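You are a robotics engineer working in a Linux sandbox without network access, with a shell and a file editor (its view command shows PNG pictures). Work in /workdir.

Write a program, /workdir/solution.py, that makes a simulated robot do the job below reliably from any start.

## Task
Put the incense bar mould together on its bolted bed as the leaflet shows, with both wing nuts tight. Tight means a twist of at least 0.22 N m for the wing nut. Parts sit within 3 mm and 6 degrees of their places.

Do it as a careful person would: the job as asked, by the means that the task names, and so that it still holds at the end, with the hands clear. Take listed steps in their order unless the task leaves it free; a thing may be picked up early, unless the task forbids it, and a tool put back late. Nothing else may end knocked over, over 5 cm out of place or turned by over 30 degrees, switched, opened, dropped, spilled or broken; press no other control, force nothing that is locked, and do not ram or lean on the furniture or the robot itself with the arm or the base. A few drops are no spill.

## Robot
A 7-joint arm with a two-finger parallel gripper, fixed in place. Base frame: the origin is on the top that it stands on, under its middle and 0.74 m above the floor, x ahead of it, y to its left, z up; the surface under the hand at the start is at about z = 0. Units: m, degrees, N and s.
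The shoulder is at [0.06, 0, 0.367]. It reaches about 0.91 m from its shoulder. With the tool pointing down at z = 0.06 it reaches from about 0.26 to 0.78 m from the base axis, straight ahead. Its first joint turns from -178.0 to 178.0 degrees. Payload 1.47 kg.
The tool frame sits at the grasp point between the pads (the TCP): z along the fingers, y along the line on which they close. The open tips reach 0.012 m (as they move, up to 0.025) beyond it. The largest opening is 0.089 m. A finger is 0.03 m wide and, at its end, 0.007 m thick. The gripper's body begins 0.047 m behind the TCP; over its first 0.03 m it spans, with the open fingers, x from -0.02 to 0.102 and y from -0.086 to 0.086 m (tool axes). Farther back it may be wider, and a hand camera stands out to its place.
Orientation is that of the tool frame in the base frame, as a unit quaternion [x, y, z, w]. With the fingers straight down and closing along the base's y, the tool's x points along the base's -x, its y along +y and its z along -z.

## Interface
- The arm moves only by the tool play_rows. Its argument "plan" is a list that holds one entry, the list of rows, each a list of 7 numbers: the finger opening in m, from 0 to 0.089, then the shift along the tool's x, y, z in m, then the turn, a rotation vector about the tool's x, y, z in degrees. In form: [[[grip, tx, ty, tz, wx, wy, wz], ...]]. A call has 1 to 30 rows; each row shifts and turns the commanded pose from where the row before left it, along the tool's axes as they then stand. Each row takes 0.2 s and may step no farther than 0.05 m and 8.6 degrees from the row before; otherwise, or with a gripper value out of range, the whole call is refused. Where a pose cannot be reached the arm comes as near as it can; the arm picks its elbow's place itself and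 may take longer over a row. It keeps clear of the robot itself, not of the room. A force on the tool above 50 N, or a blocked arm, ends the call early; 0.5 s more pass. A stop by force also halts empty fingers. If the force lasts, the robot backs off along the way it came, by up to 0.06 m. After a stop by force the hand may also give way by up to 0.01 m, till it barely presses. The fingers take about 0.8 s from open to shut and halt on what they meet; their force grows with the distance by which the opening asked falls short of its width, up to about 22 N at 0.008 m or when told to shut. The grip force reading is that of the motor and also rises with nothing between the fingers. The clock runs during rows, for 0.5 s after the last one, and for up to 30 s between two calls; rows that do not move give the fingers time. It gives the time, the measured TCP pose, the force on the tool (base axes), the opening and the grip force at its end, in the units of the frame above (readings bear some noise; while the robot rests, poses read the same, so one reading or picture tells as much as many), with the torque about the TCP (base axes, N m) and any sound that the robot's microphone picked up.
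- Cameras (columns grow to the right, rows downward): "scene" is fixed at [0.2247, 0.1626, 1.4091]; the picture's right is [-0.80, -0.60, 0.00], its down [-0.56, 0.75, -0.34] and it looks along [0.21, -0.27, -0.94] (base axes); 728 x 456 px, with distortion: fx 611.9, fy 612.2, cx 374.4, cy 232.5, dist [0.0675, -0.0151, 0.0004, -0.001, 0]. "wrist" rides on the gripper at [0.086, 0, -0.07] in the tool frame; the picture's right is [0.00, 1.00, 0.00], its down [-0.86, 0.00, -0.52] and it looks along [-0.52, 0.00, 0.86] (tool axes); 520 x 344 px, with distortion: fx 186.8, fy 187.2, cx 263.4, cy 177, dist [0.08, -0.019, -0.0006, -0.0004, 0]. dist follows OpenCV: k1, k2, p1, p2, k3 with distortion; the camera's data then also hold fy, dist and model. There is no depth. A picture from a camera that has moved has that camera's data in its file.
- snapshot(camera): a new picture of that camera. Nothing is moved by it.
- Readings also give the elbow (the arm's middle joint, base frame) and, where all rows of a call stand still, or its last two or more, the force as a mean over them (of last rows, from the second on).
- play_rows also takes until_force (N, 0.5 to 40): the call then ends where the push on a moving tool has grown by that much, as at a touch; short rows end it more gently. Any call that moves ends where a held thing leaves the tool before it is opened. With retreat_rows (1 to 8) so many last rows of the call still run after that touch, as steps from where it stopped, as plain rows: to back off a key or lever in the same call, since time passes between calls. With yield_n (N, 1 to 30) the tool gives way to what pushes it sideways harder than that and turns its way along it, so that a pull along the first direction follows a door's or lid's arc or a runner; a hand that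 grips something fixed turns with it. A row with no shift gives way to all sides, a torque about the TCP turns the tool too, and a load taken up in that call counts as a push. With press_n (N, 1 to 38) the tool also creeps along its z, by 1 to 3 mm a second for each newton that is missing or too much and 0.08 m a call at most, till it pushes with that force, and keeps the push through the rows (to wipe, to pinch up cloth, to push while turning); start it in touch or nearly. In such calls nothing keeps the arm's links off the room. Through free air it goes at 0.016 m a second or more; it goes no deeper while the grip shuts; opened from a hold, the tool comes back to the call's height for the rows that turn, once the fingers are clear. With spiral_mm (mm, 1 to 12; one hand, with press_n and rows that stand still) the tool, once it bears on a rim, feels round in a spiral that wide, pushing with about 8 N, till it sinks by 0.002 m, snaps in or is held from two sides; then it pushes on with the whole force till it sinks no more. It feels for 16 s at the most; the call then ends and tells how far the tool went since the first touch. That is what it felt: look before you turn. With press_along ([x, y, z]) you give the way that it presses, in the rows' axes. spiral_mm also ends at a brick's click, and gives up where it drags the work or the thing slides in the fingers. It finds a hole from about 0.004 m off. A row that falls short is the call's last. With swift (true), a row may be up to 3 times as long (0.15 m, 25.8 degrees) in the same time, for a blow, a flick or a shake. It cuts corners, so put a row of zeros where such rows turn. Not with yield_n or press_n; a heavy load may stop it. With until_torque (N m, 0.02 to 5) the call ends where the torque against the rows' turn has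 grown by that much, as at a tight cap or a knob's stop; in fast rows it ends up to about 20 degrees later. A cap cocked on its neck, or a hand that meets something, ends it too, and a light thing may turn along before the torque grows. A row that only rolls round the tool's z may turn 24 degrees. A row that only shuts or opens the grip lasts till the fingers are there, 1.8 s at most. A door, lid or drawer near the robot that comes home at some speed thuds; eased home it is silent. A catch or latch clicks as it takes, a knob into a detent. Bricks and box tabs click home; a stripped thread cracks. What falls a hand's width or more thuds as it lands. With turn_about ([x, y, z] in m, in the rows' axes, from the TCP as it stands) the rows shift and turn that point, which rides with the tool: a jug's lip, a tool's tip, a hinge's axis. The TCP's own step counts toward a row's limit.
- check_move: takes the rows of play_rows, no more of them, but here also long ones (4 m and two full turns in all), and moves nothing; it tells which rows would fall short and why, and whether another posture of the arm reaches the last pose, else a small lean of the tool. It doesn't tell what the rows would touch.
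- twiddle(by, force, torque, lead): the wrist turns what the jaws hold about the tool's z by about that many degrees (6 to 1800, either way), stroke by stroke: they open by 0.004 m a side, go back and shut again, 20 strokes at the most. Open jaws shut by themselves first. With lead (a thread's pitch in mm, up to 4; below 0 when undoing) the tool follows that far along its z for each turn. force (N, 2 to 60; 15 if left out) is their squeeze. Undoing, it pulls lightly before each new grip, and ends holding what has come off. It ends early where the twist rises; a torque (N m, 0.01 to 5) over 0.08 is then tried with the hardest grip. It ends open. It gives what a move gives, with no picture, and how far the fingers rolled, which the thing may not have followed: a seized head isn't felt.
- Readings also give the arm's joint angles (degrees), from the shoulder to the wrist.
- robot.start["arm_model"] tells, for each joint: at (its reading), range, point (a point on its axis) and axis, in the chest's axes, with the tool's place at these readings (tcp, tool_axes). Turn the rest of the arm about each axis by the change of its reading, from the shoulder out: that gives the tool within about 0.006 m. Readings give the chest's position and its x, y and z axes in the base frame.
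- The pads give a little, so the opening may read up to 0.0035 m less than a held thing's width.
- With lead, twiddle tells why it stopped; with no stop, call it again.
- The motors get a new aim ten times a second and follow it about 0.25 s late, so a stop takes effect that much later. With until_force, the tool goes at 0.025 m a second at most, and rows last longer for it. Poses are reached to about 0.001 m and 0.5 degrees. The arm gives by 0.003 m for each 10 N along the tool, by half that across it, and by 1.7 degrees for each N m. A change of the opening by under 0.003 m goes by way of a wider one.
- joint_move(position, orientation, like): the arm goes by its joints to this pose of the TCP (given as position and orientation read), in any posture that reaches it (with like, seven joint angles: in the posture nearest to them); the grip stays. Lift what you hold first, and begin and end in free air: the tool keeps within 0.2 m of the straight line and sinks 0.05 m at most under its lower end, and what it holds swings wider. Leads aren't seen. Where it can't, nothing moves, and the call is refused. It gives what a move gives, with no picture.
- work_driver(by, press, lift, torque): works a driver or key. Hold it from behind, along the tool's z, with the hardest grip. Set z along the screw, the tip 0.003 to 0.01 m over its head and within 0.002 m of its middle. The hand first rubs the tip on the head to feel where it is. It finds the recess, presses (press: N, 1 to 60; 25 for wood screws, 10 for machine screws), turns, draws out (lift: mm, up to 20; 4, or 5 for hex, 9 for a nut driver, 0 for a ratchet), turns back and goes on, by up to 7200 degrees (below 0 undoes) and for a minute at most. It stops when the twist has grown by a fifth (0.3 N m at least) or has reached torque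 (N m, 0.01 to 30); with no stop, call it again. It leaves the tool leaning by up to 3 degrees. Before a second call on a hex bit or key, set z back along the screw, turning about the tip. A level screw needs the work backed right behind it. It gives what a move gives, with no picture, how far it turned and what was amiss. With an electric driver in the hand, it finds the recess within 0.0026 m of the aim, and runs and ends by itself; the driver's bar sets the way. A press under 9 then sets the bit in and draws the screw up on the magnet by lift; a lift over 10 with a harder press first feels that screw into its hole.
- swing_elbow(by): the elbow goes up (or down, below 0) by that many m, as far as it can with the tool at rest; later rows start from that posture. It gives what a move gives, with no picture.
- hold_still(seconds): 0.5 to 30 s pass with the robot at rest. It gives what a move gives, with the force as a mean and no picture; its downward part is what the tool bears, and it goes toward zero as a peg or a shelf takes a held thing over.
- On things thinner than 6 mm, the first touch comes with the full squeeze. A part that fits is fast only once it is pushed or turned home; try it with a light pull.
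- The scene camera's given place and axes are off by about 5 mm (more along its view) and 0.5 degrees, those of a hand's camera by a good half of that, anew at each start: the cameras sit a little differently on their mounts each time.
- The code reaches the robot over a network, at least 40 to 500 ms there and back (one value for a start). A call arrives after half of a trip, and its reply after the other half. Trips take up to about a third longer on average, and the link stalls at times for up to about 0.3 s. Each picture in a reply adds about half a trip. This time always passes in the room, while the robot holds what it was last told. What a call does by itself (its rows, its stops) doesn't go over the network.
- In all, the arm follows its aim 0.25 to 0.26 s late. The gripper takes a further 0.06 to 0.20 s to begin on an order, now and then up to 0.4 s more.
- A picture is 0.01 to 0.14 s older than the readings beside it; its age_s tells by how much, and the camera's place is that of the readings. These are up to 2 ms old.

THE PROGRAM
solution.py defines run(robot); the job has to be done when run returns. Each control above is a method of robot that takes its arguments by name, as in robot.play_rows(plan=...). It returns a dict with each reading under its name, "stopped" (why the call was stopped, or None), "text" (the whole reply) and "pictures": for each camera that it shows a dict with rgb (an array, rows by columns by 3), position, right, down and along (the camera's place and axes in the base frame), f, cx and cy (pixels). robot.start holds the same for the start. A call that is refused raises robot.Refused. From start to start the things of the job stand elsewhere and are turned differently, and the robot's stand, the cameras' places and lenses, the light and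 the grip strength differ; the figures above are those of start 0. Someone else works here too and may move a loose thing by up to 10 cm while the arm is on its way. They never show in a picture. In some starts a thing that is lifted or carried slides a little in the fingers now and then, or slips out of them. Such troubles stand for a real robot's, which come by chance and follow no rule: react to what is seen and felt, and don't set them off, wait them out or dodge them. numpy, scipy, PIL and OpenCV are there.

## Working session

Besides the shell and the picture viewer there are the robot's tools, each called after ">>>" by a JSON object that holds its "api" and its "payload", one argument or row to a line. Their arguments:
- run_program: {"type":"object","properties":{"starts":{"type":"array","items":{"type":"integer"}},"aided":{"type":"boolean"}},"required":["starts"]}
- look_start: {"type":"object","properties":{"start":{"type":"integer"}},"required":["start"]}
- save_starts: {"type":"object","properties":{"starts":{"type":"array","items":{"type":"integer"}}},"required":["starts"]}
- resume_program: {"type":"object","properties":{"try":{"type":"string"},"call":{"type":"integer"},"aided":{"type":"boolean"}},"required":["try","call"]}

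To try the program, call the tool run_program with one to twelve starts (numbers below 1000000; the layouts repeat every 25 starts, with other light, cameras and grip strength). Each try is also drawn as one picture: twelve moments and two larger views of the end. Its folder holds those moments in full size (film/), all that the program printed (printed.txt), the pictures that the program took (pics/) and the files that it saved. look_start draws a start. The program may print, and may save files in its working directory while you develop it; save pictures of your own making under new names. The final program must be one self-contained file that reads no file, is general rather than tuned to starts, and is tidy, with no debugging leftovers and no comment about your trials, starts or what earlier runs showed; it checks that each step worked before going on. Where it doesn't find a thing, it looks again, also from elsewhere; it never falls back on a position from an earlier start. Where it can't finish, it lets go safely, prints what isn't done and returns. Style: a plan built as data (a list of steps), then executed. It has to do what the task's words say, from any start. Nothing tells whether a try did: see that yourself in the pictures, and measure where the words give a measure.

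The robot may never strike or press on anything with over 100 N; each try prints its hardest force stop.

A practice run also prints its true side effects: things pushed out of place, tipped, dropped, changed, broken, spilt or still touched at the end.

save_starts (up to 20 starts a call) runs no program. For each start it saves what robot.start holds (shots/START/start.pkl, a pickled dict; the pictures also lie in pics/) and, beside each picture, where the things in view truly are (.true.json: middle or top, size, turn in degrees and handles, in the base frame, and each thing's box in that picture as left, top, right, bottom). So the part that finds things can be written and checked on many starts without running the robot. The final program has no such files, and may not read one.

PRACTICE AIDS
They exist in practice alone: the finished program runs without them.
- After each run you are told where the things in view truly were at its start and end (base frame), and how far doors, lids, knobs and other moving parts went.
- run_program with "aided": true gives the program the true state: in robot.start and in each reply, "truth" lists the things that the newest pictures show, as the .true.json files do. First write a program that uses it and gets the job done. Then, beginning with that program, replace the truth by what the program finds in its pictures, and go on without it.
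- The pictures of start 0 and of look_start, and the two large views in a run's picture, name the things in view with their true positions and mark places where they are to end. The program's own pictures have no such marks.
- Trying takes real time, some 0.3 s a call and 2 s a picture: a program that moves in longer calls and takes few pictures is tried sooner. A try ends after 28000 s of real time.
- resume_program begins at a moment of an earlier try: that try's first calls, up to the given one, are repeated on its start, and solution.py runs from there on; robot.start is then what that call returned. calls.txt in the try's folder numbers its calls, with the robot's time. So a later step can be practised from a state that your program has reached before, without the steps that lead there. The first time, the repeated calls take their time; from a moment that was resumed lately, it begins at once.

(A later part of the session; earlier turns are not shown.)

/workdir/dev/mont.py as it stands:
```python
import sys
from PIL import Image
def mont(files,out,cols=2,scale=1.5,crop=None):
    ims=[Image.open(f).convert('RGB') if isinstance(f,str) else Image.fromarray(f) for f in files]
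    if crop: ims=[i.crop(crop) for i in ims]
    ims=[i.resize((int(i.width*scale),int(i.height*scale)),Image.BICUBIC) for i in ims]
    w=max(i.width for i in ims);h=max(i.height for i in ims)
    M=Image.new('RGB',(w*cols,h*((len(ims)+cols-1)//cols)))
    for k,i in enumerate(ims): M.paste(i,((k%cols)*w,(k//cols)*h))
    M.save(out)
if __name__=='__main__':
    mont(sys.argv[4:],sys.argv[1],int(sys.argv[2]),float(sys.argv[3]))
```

```bash
cd /workdir; cat src/e_locate.py src/f_arm.py; cat dev/hooks.py dev/force.py dev/tail1.py dev/lg.sh dev/sm.py
```

```text
# ---------------------------------------------------------------- finding parts that lie anyhow

SECTORS = 16


def loose_edges(view, shape, known):
    """The picture's edges that have this shape's paint on one side and belong to none of the known parts.

    Gives, for each direction of that side, how far each pixel of an ideal lens is from such an edge.
    """
    rgb = cv2.GaussianBlur(view.rgb, (0, 0), 0.6)
    rows, columns = np.nonzero(cv2.Canny(np.clip(rgb, 0, 255).astype(np.uint8), 20, 30, L2gradient=True))
    slopes = cv2.Sobel(rgb, -1, 1, 0) + 1j * cv2.Sobel(rgb, -1, 0, 1)
    angles = np.angle((slopes[rows, columns] ** 2).sum(axis=1)) / 2
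    angles, pixels = np.r_[angles, angles + np.pi], np.tile(np.c_[columns, rows], (2, 1))
    normals = np.c_[np.cos(angles), np.sin(angles)]
    inside, outside = (colours_at(view, pixels + side * normals) for side in (1.1, -1.1))
    keep = likeness(inside, shape.paint, 1.5) ** 2 * (1 - likeness(outside, inside)) > 0.07
    for part in known:
        rim, inward = rim_pixels(view, part.shape, part.pose, in_sight(view, part.shape, part.pose))
        keep &= cKDTree(np.c_[rim, 2 * inward]).query(np.c_[pixels, 2 * normals], distance_upper_bound=2.2)[0] > 2.2
    ideal = np.clip(np.round(view.rays(pixels[keep])[:, :2] * view.focus + view.centre), 0, view.size - 1).astype(int)
    maps = np.ones((SECTORS, *view.size[::-1]), np.uint8)
    for sector, image in enumerate(maps):
        facing = abs(wrap(np.degrees(angles[keep]) - 360 * sector / SECTORS)) < 22
        image[ideal[facing, 1], ideal[facing, 0]] = 0
    return np.array([cv2.distanceTransform(image, cv2.DIST_L2, 3) for image in maps])


def outline_scores(shape, turns, middles, views, maps, tolerance):
    """How well the upper face of each pose lies on those edges; tolerance is in pixels."""
    face = (turns[:, 2] @ shape.sides.T).argmax(axis=1)
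    outlines = (shape.outlines[face] @ turns.transpose(0, 2, 1).astype(np.float32)).reshape(len(face), 2, -1, 3)
    outlines[:, 0] += middles[:, None]
    score = 0
    for view, distances in zip(views, maps):
        camera = view.camera.astype(np.float32)
        x, y, z = ((outlines[:, 0] - camera[:3, 3]).reshape(-1, 3) @ camera[:3, :3]).T
        dx, dy, dz = (outlines[:, 1].reshape(-1, 3) @ camera[:3, :3]).T
        sector = np.round(np.arctan2(x * dz - z * dx, z * dy - y * dz) * (SECTORS / 2 / np.pi)).astype(int) % SECTORS
        column, row = (np.clip(q / z * f + c + 0.5, 0, end - 1).astype(int)
                       for q, f, c, end in zip((x, y), view.focus, view.centre, view.size))
        score += np.maximum(1 - (distances[sector, row, column] / tolerance) ** 2, 0).reshape(len(face), -1).mean(axis=1)
    return score / len(views) * (np.einsum("ij,ij->i", turns[:, 2], shape.sides[face]) > 0.6)


def likely_poses(shape, views, known, expected, rng):
    """Scatters poses round the expected one, and lets the best of them climb onto the pictures' edges."""
    maps = [loose_edges(view, shape, known) for view in views]
    count = 60000
    scatter = rng.choice([0.15, 0.5, 1.0], (count, 1))
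    angles = rng.normal(size=(count, 3)) * scatter * [150, 20, 25] + [yaw_of(expected), 0, 0]
    angles[:, 2] += rng.choice([0, 0, 90, -90, 180 * (not shape.reversible)], count)
    turns = Rotation.from_euler("ZYX", angles, degrees=True).as_matrix()
    middles = np.c_[expected[:2, 3] + rng.normal(size=(count, 2)) * scatter * 0.08, rng.uniform(0, 0.075, count)]
    pixel = np.mean([distance(view.camera, expected) / view.focus[0] for view in views])
    lever = np.hypot(shape.size[[1, 0, 0]], shape.size[[2, 2, 1]]) / 2
    for tolerance, keep, trials, rounds in ((7, 2000, 8, 3), (4.5, 500, 12, 5), (3, 120, 25, 8), (2, 40, 40, 8)):
        scores = outline_scores(shape, turns, middles, views, maps, tolerance)
        order = np.argsort(-scores)
        bins = np.round(np.c_[middles / (8 * MM), turns[:, :, 0] * 8, turns[:, :, 2] * 3][order])
        order = order[np.sort(np.unique(bins, axis=0, return_index=True)[1])]
        face = (turns[order, 2] @ shape.sides.T).argmax(axis=1)
        best = np.concatenate([order[face == k][:keep // len(shape.sides)] for k in range(len(shape.sides))])
        turns, middles, scores = turns[best], middles[best], scores[best]
        for _ in range(rounds):
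            size = (len(best), trials, 6)
            steps = rng.normal(size=size) * tolerance * pixel * rng.choice([0, 0.25, 0.6, 1.5], size)
            steps[..., 0] *= rng.choice([1, shape.size[0] / 0.04], size[:2])
            moved = middles[:, None] + steps[..., :3] @ turns.transpose(0, 2, 1)
            turned = turns[:, None] @ Rotation.from_rotvec(steps[..., 3:].reshape(-1, 3) / lever).as_matrix().reshape(*size[:2], 3, 3)
            tried = outline_scores(shape, turned.reshape(-1, 3, 3), moved.reshape(-1, 3), views, maps, tolerance).reshape(size[:2])
            better = np.nonzero(tried.max(axis=1) > scores)[0]
            pick = better, tried[better].argmax(axis=1)
            turns[better], middles[better], scores[better] = turned[pick], moved[pick], tried[pick]
    for k in np.argsort(-scores)[:24]:
        T = pose(middles[k])
        T[:3, :3] = turns[k]
        yield T @ pose(-shape.middle)


def plainest(shape, T):
    """Of the poses that look like T, the one that is most upright. A wall's top edge alone does not show its lean."""
    top = pose((0, 0, shape.size[2]))
    if shape.reversible and T[2, 2] < -0.3:
        T = T @ top @ pose(roll=180)
    if shape is WALL and abs(T[2, 1]) < 0.6:
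        T = T @ top @ pose(roll=-np.degrees(np.arctan2(T[2, 1], T[2, 2]))) @ inv(top)
    return T


def rested(shape, T):
    """T, or the pose in which the part lies flat on the table, if that is nearly the same."""
    if shape is NUT and abs(T[2, 2]) < 0.17:    # on its side, it rests on its hub and one wing
        tip = swing(T[:3, 2], np.cross(UP, np.cross(T[:3, 2], UP)) / np.hypot(*T[:2, 2]))
        return pose(apply(T, shape.middle)) @ turn(tip) @ pose(-apply(T, shape.middle)) @ T
    axis, middle, tips = abs(T[2, :3]).argmax(), apply(T, shape.middle), corners(shape.solids)
    flat = pose(middle) @ turn(swing(T[:3, axis] * np.sign(T[2, axis]), UP)) @ pose(-middle) @ T
    flat = raised(flat, -apply(flat, tips)[:, 2].min())
    return flat if abs(apply(flat, tips) - apply(T, tips)).max() < 2.6 * MM else T


def absurdity(shape, T, things):
    """0 for a pose that rests on something; more, the deeper it is sunk in things or the higher it floats."""
    points = apply(T, shape.skin)
    depth = np.min([points[:, 2]] + [depth_in(solids, apply(inv(place), points)) for place, solids, _ in things], axis=0)
    return max(np.mean(depth < -2.5 * MM) - 0.08, 0) + np.clip((depth.min() - 4 * MM) / 0.05, 0, 0.3)
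# ---------------------------------------------------------------- the arm

WRIST_RADIUS = 0.065


def wrist_of(hand):
    """Where the arm's wrist is for this hand pose, with the elbow up, and the direction from it to the hand."""
    flange = hand[:3, 3] - 0.247 * hand[:3, 2]
    outward = (flange - SHOULDER) * [1, 1, 0]
    outward = outward - (outward @ hand[:3, 2]) * hand[:3, 2]
    outward /= np.linalg.norm(outward)
    return flange - 0.076 * outward, outward


def wrist_state(hand):
    """The distance from the shoulder to the wrist, and the last joint's angle."""
    wrist, outward = wrist_of(hand)
    return np.linalg.norm(wrist - SHOULDER), np.degrees(np.arctan2(-outward @ hand[:3, 1], outward @ hand[:3, 0]))


def strain(hand):
    """0 for a pose that the arm reaches with ease, growing towards its limits and infinite beyond."""
    span, roll = wrist_state(hand)
    if not 0.148 < span < 0.642 or abs(roll) > 163:
        return np.inf
    return 60 * max(0.18 - span, span - 0.60, 0) + max(abs(roll) - 120, 0) / 20


def gaze(target, height, yaw, lean=0.0):
    """The hand pose from which the camera, at this height, shows the target clear of the fingers."""
    hand = hand_pose((0, 0, 0), yaw, lean)
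    ray = hand[:3, :3] @ [-0.3, 0, 1]
    hand[:3, 3] = target + ray * (height - target[2]) / ray[2] - (hand @ MOUNT)[:3, 3]
    return hand


def overhead(target, height):
    """A gaze with the camera's side away from the robot, leaning as the distance needs."""
    radius = np.linalg.norm(target[:2] - SHOULDER[:2])
    return gaze(target, height, azimuth(pose(target)), np.interp(radius, [0.15, 0.35, 0.55, 0.8], [-5, 15, 20, 38]))


def azimuth(T):
    return np.degrees(np.arctan2(T[1, 3] - SHOULDER[1], T[0, 3] - SHOULDER[0]))


def polar(hand):
    """A hand pose as seen from the shoulder: radius, azimuth, height, yaw, and its lean as a rotation vector."""
    local = pose(yaw=-azimuth(hand)) @ hand
    lean = swing(-UP, local[:3, 2])
    radius = np.linalg.norm(hand[:2, 3] - SHOULDER[:2])
    return np.r_[radius, azimuth(hand), hand[2, 3], yaw_of(turn(-lean) @ local), lean]


def aloft(hand):
    """A pose in the free air over the bench, with the bearing and the roll of this one."""
    _, bearing, _, yaw, *_ = polar(hand)
    return pose(SHOULDER * [1, 1, 0], bearing) @ hand_pose((0.42, 0, 0.33), yaw)


def sweep(A, B, fineness=1):
    """Poses from A to B round the shoulder, turning the way that the last joint's range allows."""
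    def cartesian(v):
        turned = motion(np.r_[v[0], 0, v[2], v[4:]]) @ hand_pose((0, 0, 0), v[3])
        return pose(SHOULDER * [1, 1, 0], v[1]) @ turned

    a, b = polar(A), polar(B)
    change = abs(b - a)
    length = np.linalg.norm([change[0], max(a[0], b[0]) * np.radians(change[1]), change[2]])
    leaning = np.linalg.norm(change[4:]) + np.radians(change[1]) * max(np.linalg.norm(a[4:]), np.linalg.norm(b[4:]))
    angle = abs(b[1] + b[3] - a[1] - a[3]) + np.degrees(leaning)
    count = fineness * int(np.ceil(max(length / 0.035, angle / 7.5, 1)))
    return [cartesian(a + (b - a) * k / count) for k in range(1, count + 1)]


def line(A, B, step=0.03, angle=8.0):
    """Poses on the straight way from A to B."""
    v = as_motion(inv(A) @ B)
    count = int(np.ceil(max(np.linalg.norm(v[:3]) / step, np.degrees(np.linalg.norm(v[3:])) / angle, 1)))
    return [A @ motion(v * k / count) for k in range(1, count + 1)]


class Arm:
    """Moves the hand through absolute poses, and keeps the newest readings."""

    def __init__(self, robot):
        self.robot = robot
        self.lens = Lens()
        self.grip = WIDEST
        self.holding = 0.0      # the width of what the fingers carry
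        self.bias = np.zeros(3)
        self.looks = 0
        self.read(robot.start)

    def read(self, reply):
        self.reply = reply
        self.hand = np.eye(4)
        self.hand[:3, :3] = Rotation.from_quat(reply["orientation"]).as_matrix()
        self.hand[:3, 3] = reply["position"] + self.bias
        self.opening = reply["width"]
        self.force, self.torque = np.array(reply["ft_force"]), np.array(reply["ft_torque"])
        return reply.get("stopped")

    def call(self, control, **arguments):
        try:
            return getattr(self.robot, control)(**arguments)
        except self.robot.Refused as refusal:
            raise Setback(f"the robot refused a move ({refusal})") from refusal

    def play(self, rows, **options):
        """Plays rows of steps with the present grip; gives the reason if they were stopped."""
        for first in range(0, len(rows), 30):
            plan = [[self.grip, *map(float, row)] for row in rows[first:first + 30]]
            stopped = self.read(self.call("play_rows", plan=[plan], **options))
            if self.holding and self.opening < max(self.holding - 4 * MM, 1.5 * MM):
                self.holding = 0.0
                raise Setback("the part has slipped in the fingers or out of them")
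            if stopped:
                return stopped
        return None

    def follow(self, poses, rest=0, **options):
        steps = [as_motion(inv(a) @ b) for a, b in zip([self.hand] + poses, poses)]
        rows = [np.r_[v[:3], np.degrees(v[3:])] for v in steps] + [np.zeros(6)] * rest
        return self.play(rows, **options)

    def move(self, goal, step=0.03, **options):
        return self.follow(line(self.hand, goal, step), **options)

    def lift(self, dz, step=0.02, **options):
        return self.move(raised(self.hand, dz), step, **options)

    def settle(self, goal, point=(0, 0, 0)):
        """Brings a point of the hand level over its goal. The arm stops on a grid, so it goes by whole steps."""
        for _ in range(4):
            angles = np.degrees(as_motion(inv(self.hand) @ goal)[3:])
            angles = np.where(abs(angles) > 0.33, np.round(angles * 2) / 2, 0)
            aim = self.hand @ turn(np.radians(angles))
            shift = (apply(goal, point) - apply(aim, point)) / MM
            shift = np.where(abs(shift) > [0.6, 0.6, 1.2], np.round(shift), 0)
            if not angles.any() and not shift.any():
                return
            if self.move(pose(shift * MM) @ aim, step=0.01, rest=1):
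                raise Setback("the hand met something")

    def set_grip(self, opening):
        self.grip, self.holding = float(np.clip(opening, 0.0, WIDEST)), 0.0
        self.play([np.zeros(6)] * 2)

    def unfold(self, goal):
        """Goes to goal by the joints, into the posture with the elbow up."""
        like = [azimuth(goal), 0.0, 0.0, 125.0, 0.0, 45.0, wrist_state(goal)[1]]
        self.read(self.call("joint_move", position=goal[:3, 3].tolist(), like=[float(q) for q in like],
                            orientation=Rotation.from_matrix(goal[:3, :3]).as_quat().tolist()))

    def look(self):
        """A new picture. Its camera data also tell the hand's pose more finely than the readings."""
        view = View(self.call("snapshot", camera="wrist")["pictures"]["wrist"], self.lens, self.opening)
        self.looks += 1
        self.bias += (view.hand[:3, 3] - self.reply["position"] - self.bias) / min(self.looks, 8)
        self.hand = view.hand.copy()
        return view


import pickle,time as _t,traceback,os,sys
LOG=open('log.txt','w',buffering=1); VIEWS=[]; NCALL=[0]; TRUTH=[None]; LOCS=[]
np.set_printoptions(precision=1,suppress=True,linewidth=200)
def say(*a): print(*a,file=LOG)
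_print=print
def print(*a,**k):
    _print(*a,**k) if 'file' in k or 'Stopped' in a[0] or 'Traceback' in a[0] else 0
    if 'file' not in k: _print('PRINT #%d'%NCALL[0],*a,file=LOG)
def fm(T): 
    v=as_motion(T); return '%s %s'%(np.round(v[:3]*1000,1),np.round(np.degrees(v[3:]),1))
class Spy:
    def __init__(s,r): s.r=r; s.start=r.start; s.Refused=r.Refused
    def __getattr__(s,n):
        def f(**k):
            o=getattr(s.r,n)(**k); NCALL[0]+=1
            if 'truth' in o: TRUTH[0]=o['truth']
            if 'position' in o:
                snd=[l for l in o['text'].split('\n') if l.split(':')[0] not in ('time_s','position','orientation','ft_force','ft_torque','width','finger_force','joint angles','elbow','chest position','chest axes',"joints allow a turn about the tool's z of") and not l.startswith('ft_')]
                rows=np.array(k['plan'][0]) if 'plan' in k else np.zeros((1,7))
                say('  #%d t%.0f %s n%d d%s r%s'%(NCALL[0],o['time_s'],n[:4],len(rows),np.round(rows[:,1:4].sum(0)*1000,1),np.round(rows[:,4:].sum(0),1)),{a:b for a,b in k.items() if a not in('plan','position','orientation','like')} or '',
                    'p',np.round(np.array(o['position'])*1000,1),'F',o['ft_force'],'T',o['ft_torque'],'w%.1f'%(o['width']*1000),'J',np.round(o['joint angles']).astype(int),*[l[:150] for l in snd])
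            return o
        return f
_look=Arm.look
def look(s):
    v=_look(s); v.n=NCALL[0]; VIEWS.append((NCALL[0],v.raw.astype(np.uint8),v.given,v.focus,v.centre,v.dist,v.opening,TRUTH[0])); return v
Arm.look=look
FITS=[]
_fit=fit
def note(who,shape,views,T,f):
    say('  fit',who,shape.name,[v.n for v in views],'m%.2f s%.2f'%(f.match,f.seen),'moved',fm(inv(T)@f.pose))
    FITS.append((who,shape.name,[v.n for v in views],T,f.pose,f.match,f.seen))
def fit(shape,T,views,*a,**k):
    f=_fit(shape,T,views,*a,**k); who=sys._getframe(1).f_code.co_name; who=sys._getframe(2).f_code.co_name if who=='<genexpr>' else who
    if who.startswith('check_'): note(who,shape,views,T,f)
    return f
_fit_held=fit_held
def fit_held(shape,T,view):
    f=_fit_held(shape,T,view); note('check_hold',shape,[view],T,f); return f
def state(bench):
    arm=bench.arm
    return dict(bed=bench.bed,fixtures={k:v[:2] for k,v in bench.fixtures.items()},bare=bench.bare,parts=[(p.shape.name,p.pose,p.seat,p.held) for p in bench.parts],err=arm.lens.error,gain=arm.lens.gain,n=NCALL[0])
_recover=Bench.recover
MERITS=[]
_appraise=Bench.appraise
def appraise(s,*a):
    r=_appraise(s,*a); MERITS.append(r[0]); return r
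Bench.appraise=appraise
def recover(s,shape,T,*a):
    st=state(s); n=NCALL[0]; t=_t.process_time(); MERITS.clear(); r=_recover(s,shape,T,*a); p=s.parts[-1]
    LOCS.append((shape.name,T,[v[0] for v in VIEWS if v[0]>n],st,p.pose if r else None))
    say('recover',shape.name,np.round(T[:3,3]*1000),LOCS[-1][2],r,'m%.2f'%max(MERITS),'cpu %.0f'%(_t.process_time()-t),*([np.round(apply(inv(s.bed),p.pose[:3,3])*1000),'up',np.round(p.pose[2,:3],1),'snap' if not p.views else '',true_of(p)] if r else []))
    return r
Bench.recover=recover
def trace(cls,*names):
    for n in names:
        def mk(n,g):
            def f(s,*a,**k):
                if n=='relay' and not a[0]: return False
                say(n,*[x.name if isinstance(x,Shape) else x.shape.name for x in a if isinstance(x,(Shape,Part))]); t=_t.process_time()
                if n=='grip': H=a[0].pose@a[1].hand; say('  at',np.round(a[0].pose[:3,3]*1000),'grasp',fm(a[1].hand),'w%.0f+%.0f'%(a[1].width*1000,a[1].spare*1000),'lean %.0f'%lean_of(H),'span/roll',np.round(np.multiply(wrist_state(H),[1000,1])))
                r=g(s,*a,**k)
                if n=='choose': say('  drop',r and r[3]*1000,'cpu %.1f'%(_t.process_time()-t))
                elif isinstance(r,(bool,np.bool_)): say('  ->',n,r)
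                return r
            return f
        if hasattr(cls,n): setattr(cls,n,mk(n,getattr(cls,n)))
def dump(bench): pickle.dump((state(bench),VIEWS,FITS,LOCS),open('views.pkl','wb'))
trace(Fitter,'choose','fit_part','fit_nut','grip','insert','enter','lower','let_go','check_seat','start_nut','tighten','relay','topple','put_down','regroup','feels_seated','drag')
TN={'liner':'mould liner','wall':'mould wall'}
def true_of(part,T=None):
    T=part.pose if T is None else T
    c=apply(T,[0,0,part.shape.size[2]/2]); ts=[t for t in TRUTH[0] or [] if t['name']==TN.get(part.shape.name,part.shape.name)]
    if not ts: return ''
    t=min(ts,key=lambda t:np.linalg.norm(t['centre']-c))
    return 'TRUE-belief %s tilt %s (belief %.1f)'%(np.round(T[:3,:3].T@(t['centre']-c)*1000,1),t.get('tilt'),tilt_of(T))
def after(name):
    g=getattr(Fitter,name)
    def f(s,part,*a):
        r=g(s,part,*a); say('   ',name,true_of(part,None if part.held is None else s.arm.hand@part.held)); return r
    setattr(Fitter,name,f)
after('check_hold'); after('check_seat')
# practice only: lets go of carried parts now and then
_travel=Bench.travel; FORCED={}
def travel(s,goal,load=None,down=True):
    arm=s.arm
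    if not hasattr(s,'frng'): s.frng=np.random.default_rng(int(VIEWS[0][1].sum()))
    if load is None or sys._getframe(1).f_code.co_name not in ('insert','start_nut') or FORCED.get(load.shape.name,0)>=FMAX.get(load.shape.name,1) or s.frng.random()>FP or distance(arm.hand,goal)<.03:
        return _travel(s,goal,load,down)
    FORCED[load.shape.name]=FORCED.get(load.shape.name,0)+1
    def follow(poses,rest=0,**o):
        steps=[as_motion(inv(a)@b) for a,b in zip([arm.hand]+poses,poses)]
        n=int(s.frng.uniform(.1,1)*len(steps)); say('FORCED DROP',load.shape.name,n,len(steps))
        rows=[[0. if i<n else min(arm.opening+.008,.089),*map(float,v[:3]),*map(float,np.degrees(v[3:]))] for i,v in enumerate(steps)][:n+2]
        for k in range(0,len(rows),30): arm.read(arm.call('play_rows',plan=[rows[k:k+30]]))
        arm.grip=rows[-1][0]; arm.holding=0; arm.play([np.zeros(6)]*2)
        load.pose,load.held=arm.hand@load.held,None; s.lose(load)
        raise Setback('forced drop')
    arm.follow=follow
    try: _travel(s,goal,load,down)
    finally: del arm.follow
Bench.travel=travel
FP=.5; FMAX={'wall':2,'rammer':1,'wing nut':3}
_run=run; BENCH=[]
_init=Bench.__init__
def init(s,*a): _init(s,*a); BENCH.append(s)
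Bench.__init__=init
def run(robot):
    try: _run(Spy(robot))
    except Exception: print(traceback.format_exc())
    finally: dump(BENCH[0])
#!/bin/sh
# lg.sh RUN from to [J]  (call numbers)
awk -v a=$2 -v b=$3 '/^  #/{n=substr($1,2)+0} n>=a&&n<=b' /workdir/runs/$1/log.txt | { [ -z "$4" ] && sed 's/ J \[[^]]*\]//' || sed 's/ T \[[^]]*\]//'; } | sed 's/mean force.*//; s/ d\[0. 0. 0.\]//; s/ r\[[-0. ]*\]//; s/{.until_force.: \([0-9]*\)}/UF\1/; s/; the commanded.*//; s/the force on the tool changed.*/TOUCH/; s/ play//; s/stops so far: [0-9]*//; s/approached as far as the arm can//; s/  */ /g' | cut -c1-200
import sys,glob,re,numpy as np
for f in sorted(glob.glob(f'/workdir/runs/{sys.argv[1]}*/log.txt')):
    t=open(f).read(); out=[]; n=0; J=[]; Fm=(0,0)
    for l in t.split('\n'):
        m=re.match(r'  #(\d+) t(\d+).* F (\[[^]]*\]).* J \[([^]]*)\]',l)
        if m: n=int(m[1]); T=m[2]; J.append([int(x) for x in m[4].split()]); Fm=max(Fm,(round(float(np.linalg.norm(eval(m[3])))),n))
        if l.startswith('FORCED'): out.append('\n   DROP '+' '.join(l.split()[2:-2]))
        elif l.startswith('PRINT') and 'forced' not in l and 'Done' not in l: out.append('\n     #%d '%n+l.split(' ',2)[2][:110].replace('Setback: ','')+'')
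        elif l.startswith('recover'):
            m=re.search(r'(True|False) m(-?[\d.]+)',l); k=re.search(r'TRUE-belief (\[[^]]*\]) tilt (\S+) \(belief ([\d.]+)',l)
            e=np.linalg.norm([float(x) for x in k[1][1:-1].split()]) if k else 0
            out.append('[%s%s%s]'%('t'+k[2] if k else 'NOT' if m[1]=='False' else '?',' m'+m[2] if float(m[2])<.8 else '',' ERR%.0f#%d'%(e,n) if e>3.5 else ''))
        elif l.split(' ')[0] in('relay','topple','drag') : out.append(l[:3])
        elif '-> enter False' in l or '-> lower False' in l: out.append(l.split()[1]+'F#%d'%n)
        elif 'Traceback' in l: out.append(t[t.index('Traceback'):][-600:])
    o2=[]; key=lambda x:re.sub(r'#\d+','',x)
    for x in out:
        if len(o2)>1 and key(x)==key(o2[-1])==key(o2[-2]) or sum(key(y)==key(x) for y in o2)>(2 if '#' in x and 'F#' not in x else 9 if 'F#' in x else 25): continue
        o2.append(x)
    out=o2; J=np.array(J[3:])
    print(f.split('/')[3],'done',t.count('Done:'),'t',T,'calls',n,'maxJ3',abs(J[:,2]).max(),'J5',abs(J[:,4]).max(),'Fmax',Fm,' '.join(out))
```

```bash
cd /workdir; python dev/sm.py 022; cat dev/dd.py dev/ed.py
```

```text
022_start25 done 13 t 1388 calls 756 maxJ3 68 J5 173 Fmax (6, 727) 
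   DROP end comb [t90] rel [t180] rel 
     #140 the part has slipped in the fingers or out of them. [t90] rel [t0] 
   DROP wall [t4] 
   DROP wall [t12] enterF#327 lowerF#340 
   DROP rammer [t0] enterF#452 
   DROP press bar [t0] 
     #638 the wing nut is not where it was. [t0] rel [t0]
022_start27 done 13 t 1410 calls 724 maxJ3 83 J5 62 Fmax (8, 574) 
   DROP liner [t9] lowerF#179 enterF#186 
   DROP wall [t4] 
   DROP wall [t0] enterF#270 lowerF#277 lowerF#311 
   DROP rammer [t6] enterF#405 
     #470 the part has slipped in the fingers or out of them. [t0] 
   DROP press bar [t0] enterF#521 enterF#527 rel [t0]
022_start28 done 13 t 1472 calls 759 maxJ3 117 J5 118 Fmax (6, 567) 
   DROP end comb [t90] rel [t0] 
   DROP wall [t19] 
   DROP wall [t15] 
   DROP rammer [t0] 
   DROP press bar [t0] 
   DROP wing nut [t0] 
   DROP wing nut [t56] rel [t0] 
   DROP wing nut [t0] rel [t0]
022_start37 done 13 t 1732 calls 861 maxJ3 118 J5 134 Fmax (9, 800) 
   DROP end comb [t90] rel [t90] rel [t0] 
   DROP wall [t90] rel top [t180] 
   DROP rammer [t39 m0.77] rel [t0] rel [t0] rel [t0] 
   DROP wing nut [t0] rel [t0] 
   DROP wing nut [t0] 
     #659 the fingers met something beside the wing nut. 
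   DROP wing nut [t0] rel [t0]
022_start39 done 12 t 3585 calls 1706 maxJ3 61 J5 169 Fmax (5, 1318) 
   DROP liner [t0] enterF#117 enterF#150 lowerF#201 enterF#212 lowerF#222 lowerF#237 
   DROP wall [t13] 
   DROP wall [t10] 
     #345 the part has slipped in the fingers or out of them. [t10] 
   DROP rammer [t3] lowerF#456 
   DROP wing nut [t180] rel [t180] rel [t180] rel [t180] rel [t180] rel [t180] rel 
     #698 the wing nut does not come to stand upright. [t180] rel [?] rel [t180] rel [?] rel [t180] rel [t180] rel 
     #842 the wing nut does not come to stand upright. [?] rel [?] rel [?] rel [?] rel [t180] rel [t180] rel 
     #999 the wing nut does not come to stand upright. [t180] rel [?] rel [?] rel [?] rel [t180] rel [t180] rel 
     #1148 the part has slipped in the fingers or out of them. [t90] rel [t0] 
   DROP wing nut [NOT m0.37] [NOT m0.49] [NOT m0.46] [t114 m0.78] rel dra [NOT m0.33] [NOT m0.41] [NOT m0.40] [t114] dra [NOT m0.40] [t114 m0.63 ERR172#1282] dra [NOT m0.47] [NOT m0.42] [NOT m0.42] [NOT m0.39] [NOT m0.45] [NOT m0.48] [NOT m0.47] [NOT m0.46] [NOT m0.26] [NOT m0.47] [NOT m0.24] [NOT m0.43] [NOT m0.43] [NOT m0.42] [NOT m0.42] [t114 m0.58 ERR256#1534] 
     #1538 the wing nut is not where it was. [NOT m0.35] [NOT m0.51] [NOT m0.44] [NOT m0.37] [NOT m0.51] [NOT m0.43] [NOT m0.35] [NOT m0.42] [NOT m0.28] [NOT m0.48] [NOT m0.22] [NOT m0.42] [NOT m0.42] [NOT m0.40] [NOT m0.45] [NOT m0.46] 
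     #1703 Stopped, since no wing nut is to be seen. Not done: second wing nut, tight.
022_start40 done 11 t 3526 calls 1537 maxJ3 79 J5 57 Fmax (4, 76) enterF#67 
     #88 the end comb is not where it was. [t0] 
     #109 the part has slipped in the fingers or out of them. [t0] 
   DROP wall [t14] 
   DROP wall [t90] rel 
     #257 the fingers met something beside the wall. rel [t90] rel top [t180] 
   DROP rammer [t18] 
   DROP press bar [t0] enterF#514 
   DROP wing nut [t0] 
   DROP wing nut [t0] rel [t0] 
   DROP wing nut [t180] rel [t180] rel [?] rel [?] rel [t180] rel [?] rel 
     #756 the wing nut does not come to stand upright. [t180] rel [t180] rel [?] rel 
     #829 the part has slipped in the fingers or out of them. [t180] rel [t180] rel [t180] rel [?] rel [?] rel [t180] rel 
     #983 the wing nut does not come to stand upright. [t180] rel [t180] rel [t180] rel [t180 m0.79] rel [?] rel 
     #1110 the part has slipped in the fingers or out of them. [t180] rel [t180] rel [?] [t180] [t180] [?] 
     #1266 the wing nut does not come to stand upright. [t180] [?] [?] [t180] [t180] [?] [t180] [?] [t180] 
     #1534 Stopped, since there were too many setbacks. Not done: first wing nut, tight; second wing nut, tight.
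022_start42 done 13 t 1636 calls 726 maxJ3 117 J5 169 Fmax (35, 573) 
   DROP end comb [t54] rel [t0] lowerF#184 
   DROP wall [t0] 
   DROP rammer [t15] 
   DROP wing nut [t80] rel 
     #562 the fingers met something beside the wing nut. rel 
     #574 the fingers met something beside the wing nut. rel 
     #588 the fingers missed the wing nut. [t79] rel [t90] rel [t0]
022_start44 done 13 t 1290 calls 633 maxJ3 110 J5 175 Fmax (7, 572) 
   DROP end comb [t90] rel [t0] 
   DROP wall [t5] 
   DROP wall [t11] 
     #185 the wall is not where it was. [t11 m0.76] 
   DROP rammer [t90] rel [t0] enterF#405
exec(open('/workdir/dev/dv.py').read())
def load_drops(pat='016_*'):
    out=[]
    for d in sorted(glob.glob('/workdir/runs/'+pat+'/drops.pkl')):
        r=d.split('/')[3]; D=pickle.load(open(d,'rb'))
        if not D: continue
        st,V,_=load_run(r)
        for k,x in enumerate(D):
            x['id']=r.split('start')[1]+'.%d'%k; x['V']=[V[n] for n in x['views']]; x['N']=[V[n] for n in x['near']]; x['shape']=SHN[x['name']]; out.append(x)
    return out
def bench_of(st):
    b=Bench(None); b.bed=st['bed']
    for k,(T,s) in st['fixtures'].items():
        if not k.startswith('junk'): b.fix(k,T,s,4*MM if k not in('stand','leaflet') else 11*MM)
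    b.parts=[Part(SHN[n],T,seat=seat) for n,T,seat,held in st['parts']]; b.bare=st['bare']; return b
def patch(view,c,r,size,tag=''):
    u=view.project(np.array(c)); r=r*187/np.linalg.norm(view.camera[:3,3]-c); k=size/2/r
    M=np.array([[k,0,size/2-k*u[0]],[0,k,size/2-k*u[1]]])
    im=cv2.warpAffine((255*(np.clip(view.rgb,0,255)/255)**.8).astype(np.uint8),M,(size,size),flags=cv2.INTER_CUBIC)
    cv2.putText(im,tag,(3,14),0,.5,(255,255,0),1); return im,M
if 0:
    D=[x for x in load_drops() if x['name'] in sys.argv[1].split(',')]
    for x in D: print(x['id'],x['name'],x['how'][0],x['truth']['tilt'],x['truth']['foot_top_z'],np.round((x['truth']['centre']-x['pose'][:3,3])*1000),'fall from %.0f'%(x['pose'][2,3]*1000))
    mont([patch(x['N'][0] if x['shape'] in (NUT,COMB) else x['V'][0],x['truth']['centre'],x['shape'].size[0]*.55+.015,int(sys.argv[2]),x['id']+' t%d'%x['truth']['tilt'])[0] for x in D],'/tmp/m.png',int(sys.argv[3]),1)
def sub(p,a,b):
    p='/workdir/src/'+p; s=open(p).read(); assert s.count(a)==1,(p,a[:60],s.count(a)); open(p,'w').write(s.replace(a,b))
def cut(p,a,b,new):
    p='/workdir/src/'+p; s=open(p).read(); i=s.index(a); j=s.index(b,i) if b else len(s); open(p,'w').write(s[:i]+new+s[j:])
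A,B,C,D,L,F,G,H,W,Z='a_base.py b_shapes.py c_view.py d_fit.py e_locate.py f_arm.py g_bench.py h_grasp.py i_work.py z_run.txt'.split()
```

```bash
cd /workdir; grep -n -E "^(FORCED|recover|relay|put_down|  at|PRINT|grip|drag|  ->)" runs/022_start40/log.txt | tail -70 | cut -c1-220
```

```text
1789:  -> relay True
1790:PRINT #1266 Setback: the wing nut does not come to stand upright.
1798:recover wing nut [ 235. -246.   21.] [1271, 1273, 1275] True m0.82 cpu 7 [-200.  -26.   21.] up [ 0.2 -0.1 -1. ]  TRUE-belief [-1.5  1.3 -0.6] tilt 180 (belief 167.8)
1801:relay
1802:grip wing nut
1803:  at [ 235. -246.   21.] grasp [  6.   0. -14.] [0. 0. 0.] w16+12 lean 12 span/roll [242. -62.]
1819:put_down wing nut
1826:  -> relay True
1832:recover wing nut [ 236. -246.   21.] [1297, 1299, 1301] True m0.86 cpu 7 [-199.  -26.   20.] up [ 0. -0. -1.]  
1835:relay
1836:grip wing nut
1837:  at [ 236. -246.   21.] grasp [ -0.   0. -14.] [0. 0. 0.] w16+12 lean 0 span/roll [242.   5.]
1853:put_down wing nut
1860:  -> relay True
1866:recover wing nut [ 235. -246.   21.] [1323, 1325, 1327] True m0.80 cpu 7 [-200.  -25.   21.] up [ 0.1 -0.  -1. ]  
1869:relay
1870:grip wing nut
1871:  at [ 235. -245.   22.] grasp [ -0.   0. -14.] [0. 0. 0.] w16+12 lean 7 span/roll [236. -59.]
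1885:put_down wing nut
1892:  -> relay True
1898:recover wing nut [ 234. -244.   21.] [1347, 1349, 1351] True m0.88 cpu 7 [-200.  -25.   20.] up [ 0.  0. -1.]  
1901:relay
1902:grip wing nut
1903:  at [ 235. -245.   21.] grasp [ -0.   0. -14.] [0. 0. 0.] w16+12 lean 0 span/roll [240.   5.]
1917:put_down wing nut
1924:  -> relay True
1930:recover wing nut [ 234. -245.   21.] [1371, 1373, 1375] True m0.82 cpu 7 [-200.  -26.   20.] up [ 0.  0. -1.]  TRUE-belief [ 0.5 -0.1 -0.5] tilt 180 (belief 180.0)
1933:relay
1934:grip wing nut
1935:  at [ 234. -245.   21.] grasp [ -0.   0. -14.] [0. 0. 0.] w16+12 lean 0 span/roll [240. -54.]
1948:put_down wing nut
1955:  -> relay True
1961:recover wing nut [ 234. -245.   21.] [1394, 1396, 1398] True m0.94 cpu 7 [-200.  -26.   20.] up [ 0. -0. -1.]  TRUE-belief [-0.4  0.9 -0.5] tilt 180 (belief 180.0)
1964:relay
1965:grip wing nut
1966:  at [ 234. -245.   21.] grasp [ -0.   0. -14.] [0. 0. 0.] w16+12 lean 0 span/roll [ 240. -114.]
1983:put_down wing nut
1990:  -> relay True
1991:PRINT #1417 Setback: the wing nut does not come to stand upright.
1999:recover wing nut [ 235. -245.   21.] [1422, 1424, 1426] True m0.80 cpu 7 [-199.  -25.   21.] up [ 0.2 -0.1 -1. ]  TRUE-belief [-0.8  0.8  0.1] tilt 180 (belief 168.1)
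2002:relay
2003:grip wing nut
2004:  at [ 236. -245.   22.] grasp [  6.   0. -14.] [0. 0. 0.] w16+12 lean 12 span/roll [235. -61.]
2018:put_down wing nut
2025:  -> relay True
2031:recover wing nut [ 236. -246.   28.] [1446, 1448, 1450] True m0.85 cpu 7 [-198.  -26.   20.] up [-0. -0. -1.]  
2034:relay
2035:grip wing nut
2036:  at [ 236. -246.   21.] grasp [ -0.   0. -14.] [0. 0. 0.] w16+12 lean 0 span/roll [242.   1.]
2051:put_down wing nut
2058:  -> relay True
2064:recover wing nut [ 234. -246.   21.] [1471, 1473, 1475] True m0.80 cpu 6 [-200.  -26.   21.] up [ 0.2 -0.1 -1. ]  TRUE-belief [-1.3  1.  -0.2] tilt 180 (belief 167.7)
2067:relay
2068:grip wing nut
2069:  at [ 234. -246.   21.] grasp [  6.   0. -14.] [0. 0. 0.] w16+12 lean 12 span/roll [236. -62.]
2082:put_down wing nut
2089:  -> relay True
2095:recover wing nut [ 234. -245.   21.] [1494, 1496, 1498] True m0.87 cpu 6 [-200.  -25.   20.] up [ 0. -0. -1.]  
2098:relay
2099:grip wing nut
2100:  at [ 234. -245.   21.] grasp [ -0.   0. -14.] [0. 0. 0.] w16+12 lean 0 span/roll [240.   4.]
2114:put_down wing nut
2121:  -> relay True
2127:recover wing nut [ 234. -245.   21.] [1518, 1520, 1522] True m0.81 cpu 6 [-200.  -26.   21.] up [ 0.2 -0.1 -1. ]  TRUE-belief [-1.4  1.6 -0.1] tilt 180 (belief 166.8)
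2130:relay
2131:grip wing nut
2132:  at [ 234. -245.   22.] grasp [  6.   0. -14.] [0. 0. 0.] w16+12 lean 13 span/roll [239. -62.]
2146:put_down wing nut
2148:PRINT #1534 Setback: the part has slipped in the fingers or out of them.
2149:PRINT #1534 Stopped, since there were too many setbacks. Not done: first wing nut, tight; second wing nut, tight.
```

```bash
cd /workdir; cat dev/dv.py; grep -n -E "^(FORCED|recover|relay|put_down|  at|PRINT|grip|drag|  ->)" runs/022_start39/log.txt | awk -F: '$1>0' | grep -A30 -n "FORCED DROP wing nut" | tail -32 | cut -c1-200; cat src/c_view.py | sed -n 1,98p
```

```text
import sys,pickle,glob,json,numpy as np
sys.path.insert(0,'/workdir/dev')
import glob as _g
exec(''.join(open(f).read() for f in sorted(_g.glob('/workdir/src/[a-y]_*.py'))))
from mont import mont
np.set_printoptions(precision=4,suppress=True,linewidth=170)
def mkview(raw,given,focus,centre,dist,opening,lens):
    return View(dict(rgb=raw,f=focus[0],fy=focus[1],cx=centre[0],cy=centre[1],dist=dist,position=given[:3,3],right=given[:3,0],down=given[:3,1],along=given[:3,2]),lens,opening)
def load_survey(p):
    V,bed,err,truth=pickle.load(open(p,'rb'))[:4]; lens=Lens(); lens.error=err
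    return [(v[0],mkview(*v[1:],lens)) for v in V],bed,lens,truth
def load_log(p):
    lens=Lens(); lens.error=motion(np.r_[np.array([-0.193,-1.400,-0.716])*MM,np.radians([0.347,0.051,-0.074])])
    L=pickle.load(open(p,'rb')); out=[]
    for o in L:
        if 'wrist' in o['pictures']: out.append(View(o['pictures']['wrist'],lens,o['pose']['width'] if 'pose' in o and isinstance(o['pose'],dict) else .089))
    return out,L
def canvas(view,k=3,gam=.75):
    return cv2.resize((255*(np.clip(view.rgb,0,255)/255)**gam).astype(np.uint8),None,fx=k,fy=k,interpolation=cv2.INTER_CUBIC)
def dots(im,px,k=3,c=(255,0,0),r=1):
    for u in np.reshape(px,(-1,2)):
        if abs(u).max()<900: cv2.circle(im,tuple(np.round(((u+.5)*k-.5)*16).astype(int)),int(r*16),c,-1,cv2.LINE_AA,4)
SHN={s.name:s for s in [*STOCK,LEAFLET]}
def load_run(d):
    st,VV,FITS,*L=pickle.load(open(f'/workdir/runs/{d}/views.pkl','rb')); st['locs']=L[0] if L else []; lens=Lens(); lens.error=st['err']; lens.gain=st['gain']
    V={}
    for n,*a,truth in VV: V[n]=mkview(*a,lens); V[n].truth=truth; V[n].n=n
    return st,V,FITS
def crop(view,sh,P,size=460,tag='',screens=(),rmax=400):
    shown=in_sight(view,sh,P,screens); px=view.project(apply(P,sh.rim))
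    if shown.sum()<3: c=np.array([260,172]); r=260
    else: c=(px[shown].min(0)+px[shown].max(0))/2; r=min(rmax,max(np.ptp(px[shown],axis=0).max()/2+12,25))
    k=size/2/r; M=np.array([[k,0,size/2-k*c[0]],[0,k,size/2-k*c[1]]])
    im=cv2.warpAffine((255*(np.clip(view.rgb,0,255)/255)**.8).astype(np.uint8),M,(size,size),flags=cv2.INTER_CUBIC)
    if shown.sum()>=3:
        e,n,cl=find_edges(view,sh,P,shown,1.5); ok=(cl>.5)&(abs(((e-px[shown])*n).sum(1))<.9)
        for u,o in zip(px[shown],ok): cv2.circle(im,tuple(np.round((M@[*u,1])*16).astype(int)),14,(0,255,0) if o else (255,0,0),-1,cv2.LINE_AA,4)
    cv2.putText(im,tag,(4,16),0,.55,(255,255,0),1); return im
def show(d,ns,out='/tmp/m.png',cols=4,size=440):
    st,V,FITS=load_run(d); ims=[]
    for fn,name,vs,T,P,m,s in FITS:
        for n in vs:
            if n in ns: ims.append(crop(V[n],SHN[name],P,size,'%d %s m%.2f'%(n,fn,m)))
    mont(ims,out,cols,1)
def fm(T): 
    v=as_motion(T); return '%s %s'%(np.round(v[:3]*1000,1),np.round(np.degrees(v[3:]),1))
--
255:1698:FORCED DROP wing nut 22 29
256-1701:PRINT #1202 Setback: forced drop.
257-1709:recover wing nut [ 404. -209.  108.] [1207, 1209, 1211] False m0.37 cpu 6
258-1715:recover wing nut [ 404. -209.  108.] [1215, 1217, 1219] False m0.49 cpu 6
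259-1721:recover wing nut [441. -95. 108.] [1223, 1225, 1227] False m0.46 cpu 6
260-1727:recover wing nut [ 307. -138.  108.] [1231, 1233, 1235] True m0.78 cpu 7 [18. 43. 28.] up [ 0.1  0.8 -0.6]  TRUE-belief [ 0.1 -1.3  0.3] tilt 114 (belief 123.7)
261-1730:relay
262-1731:  -> relay False
263-1732:drag wing nut
264-1738:recover wing nut [ 402. -226.   27.] [1239, 1241, 1243] False m0.33 cpu 6
265-1744:recover wing nut [ 402. -226.   27.] [1247, 1249, 1251] False m0.41 cpu 6
266-1750:recover wing nut [ 439. -112.   27.] [1255, 1257, 1259] False m0.40 cpu 6
267-1756:recover wing nut [ 304. -156.   27.] [1263, 1265, 1267] True m0.87 cpu 6 [18. 43. 26.] up [-0.1 -0.9 -0.5]  TRUE-belief [ 0.   0.6 -0.2] tilt 114 (belief 117.7)
268-1759:relay
269-1760:  -> relay False
270-1761:drag wing nut
271-1767:recover wing nut [ 402. -227.   25.] [1271, 1273, 1275] False m0.40 cpu 6
272-1773:recover wing nut [ 402. -227.   25.] [1279, 1281, 1283] True m0.63 cpu 6 [182.  21.   8.] up [-0.6  0.7  0.3]  TRUE-belief [-130.5 -109.6   26.1] tilt 114 (belief 71.6)
273-1776:relay
274-1777:  -> relay False
275-1780:grip wing nut
276-1781:  at [  43. -361.    0.] grasp [ 0.   0.  38.2] [180.   0.   0.] w4+14 lean 0 span/roll [297.  43.]
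277-1863:  -> tighten True
278-1870:PRINT #1365 Done: first wing nut, tight.
279-1873:relay
280-1874:  -> relay False
281-1877:relay
282-1878:  -> relay False
283-1879:drag wing nut
284-1891:recover wing nut [ 566. -249.    8.] [1375, 1377, 1379] False m0.47 cpu 6
285-1897:recover wing nut [ 566. -249.    8.] [1383, 1385, 1387] False m0.42 cpu 7
# ---------------------------------------------------------------- pictures

MOUNT = np.array([[0.0, -0.8563, -0.5165, 0.08625],
                  [1.0, 0.0, 0.0, 0.0],
                  [0.0, -0.5165, 0.8563, -0.06995],
                  [0.0, 0.0, 0.0, 1.0]])


class Lens:
    """What the wrist camera's pictures share: the error of its mount and its colour cast."""

    def __init__(self):
        self.error = np.eye(4)
        self.gain = np.ones(3, np.float32)


class View:
    """A wrist picture with the poses of the camera and of the hand."""

    def __init__(self, picture, lens, opening):
        self.lens, self.opening = lens, opening
        self.raw = np.asarray(picture["rgb"], np.float32)
        self.size = np.array(self.raw.shape[1::-1])
        self.focus = np.array([picture["f"], picture.get("fy", picture["f"])])
        self.centre = np.array([picture["cx"], picture["cy"]])
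        self.dist = np.array(picture.get("dist", np.zeros(5)), float)
        axes = np.column_stack([picture[k] for k in ("right", "down", "along")])
        self.given = np.eye(4)
        self.given[:3, :3] = Rotation.from_matrix(axes).as_matrix()
        self.given[:3, 3] = picture["position"]
        self.hand = self.given @ inv(MOUNT)

    @property
    def camera(self):
        return self.given @ self.lens.error

    @property
    def rgb(self):
        return self.raw * self.lens.gain

    def project(self, points):
        """Pixels of base-frame points; far off the picture for points out of the lens's field."""
        camera = self.camera
        q = (np.asarray(points) - camera[:3, 3]) @ camera[:3, :3]
        depth = np.maximum(q[..., 2], 1e-4)
        x, y = q[..., 0] / depth, q[..., 1] / depth
        r = x * x + y * y
        k1, k2, p1, p2, k3 = self.dist
        gain = 1 + r * (k1 + r * (k2 + r * k3))
        uv = np.stack([x * gain + 2 * p1 * x * y + p2 * (r + 2 * x * x),
                       y * gain + 2 * p2 * x * y + p1 * (r + 2 * y * y)], -1)
        return np.where((r < 3.2)[..., None], uv * self.focus + self.centre, -1000.0)

    def rays(self, pixels):
        """The directions of these pixels, in the camera's axes."""
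        K = np.array([[self.focus[0], 0, self.centre[0]], [0, self.focus[1], self.centre[1]], [0, 0, 1]])
        flat = cv2.undistortPoints(np.asarray(pixels, float).reshape(-1, 1, 2), K, self.dist)
        return np.c_[flat.reshape(-1, 2), np.ones(len(flat))]

    def on_plane(self, pixels, z):
        """Where the rays of these pixels meet the level plane at height z."""
        camera = self.camera
        rays = self.rays(pixels) @ camera[:3, :3].T
        return camera[:3, 3] + rays * ((z - camera[2, 3]) / np.minimum(rays[:, 2], -1e-3))[:, None]

    def hidden(self, points):
        """Which of these points the fingers or the gripper's body hide."""
        to_hand = inv(self.hand)
        hand = hand_solids(self.opening + 3.5 * MM)[:11]
        hand[:10] += np.array([[-1.5], [1.5]]) * MM
        return blocked(hand, apply(to_hand, self.camera[:3, 3]), apply(to_hand, points))

    def in_frame(self, pixels, margin):
        return np.all((pixels > margin) & (pixels < self.size - 1 - margin), axis=-1)


def sample(image, pixels):
    """The image's values at these pixels, which may be an array of any shape."""
    pixels = np.asarray(pixels, np.float32)
    grid = np.resize(pixels, (pixels.size // 512 + 1, 256, 2))
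    values = cv2.remap(image.astype(np.float32, copy=False), grid, None, cv2.INTER_LINEAR,
                       borderMode=cv2.BORDER_REPLICATE)
    return np.resize(values, pixels.shape[:-1] + image.shape[2:])


def peaks(image, size, floor):
    """Pixels (column, row) of the local maxima above floor, the highest first."""
    top = (image >= cv2.dilate(image, np.ones((size, size), np.uint8))) & (image > floor)
    rows, columns = np.nonzero(top)
    order = np.argsort(-image[rows, columns])
    return np.c_[columns, rows][order]


def vertex(before, at, after):
    """Offset of a parabola's top from the middle one of three samples."""
    return np.clip(0.5 * (before - after) / np.minimum(before - 2 * at + after, -1e-9), -1, 1)
```

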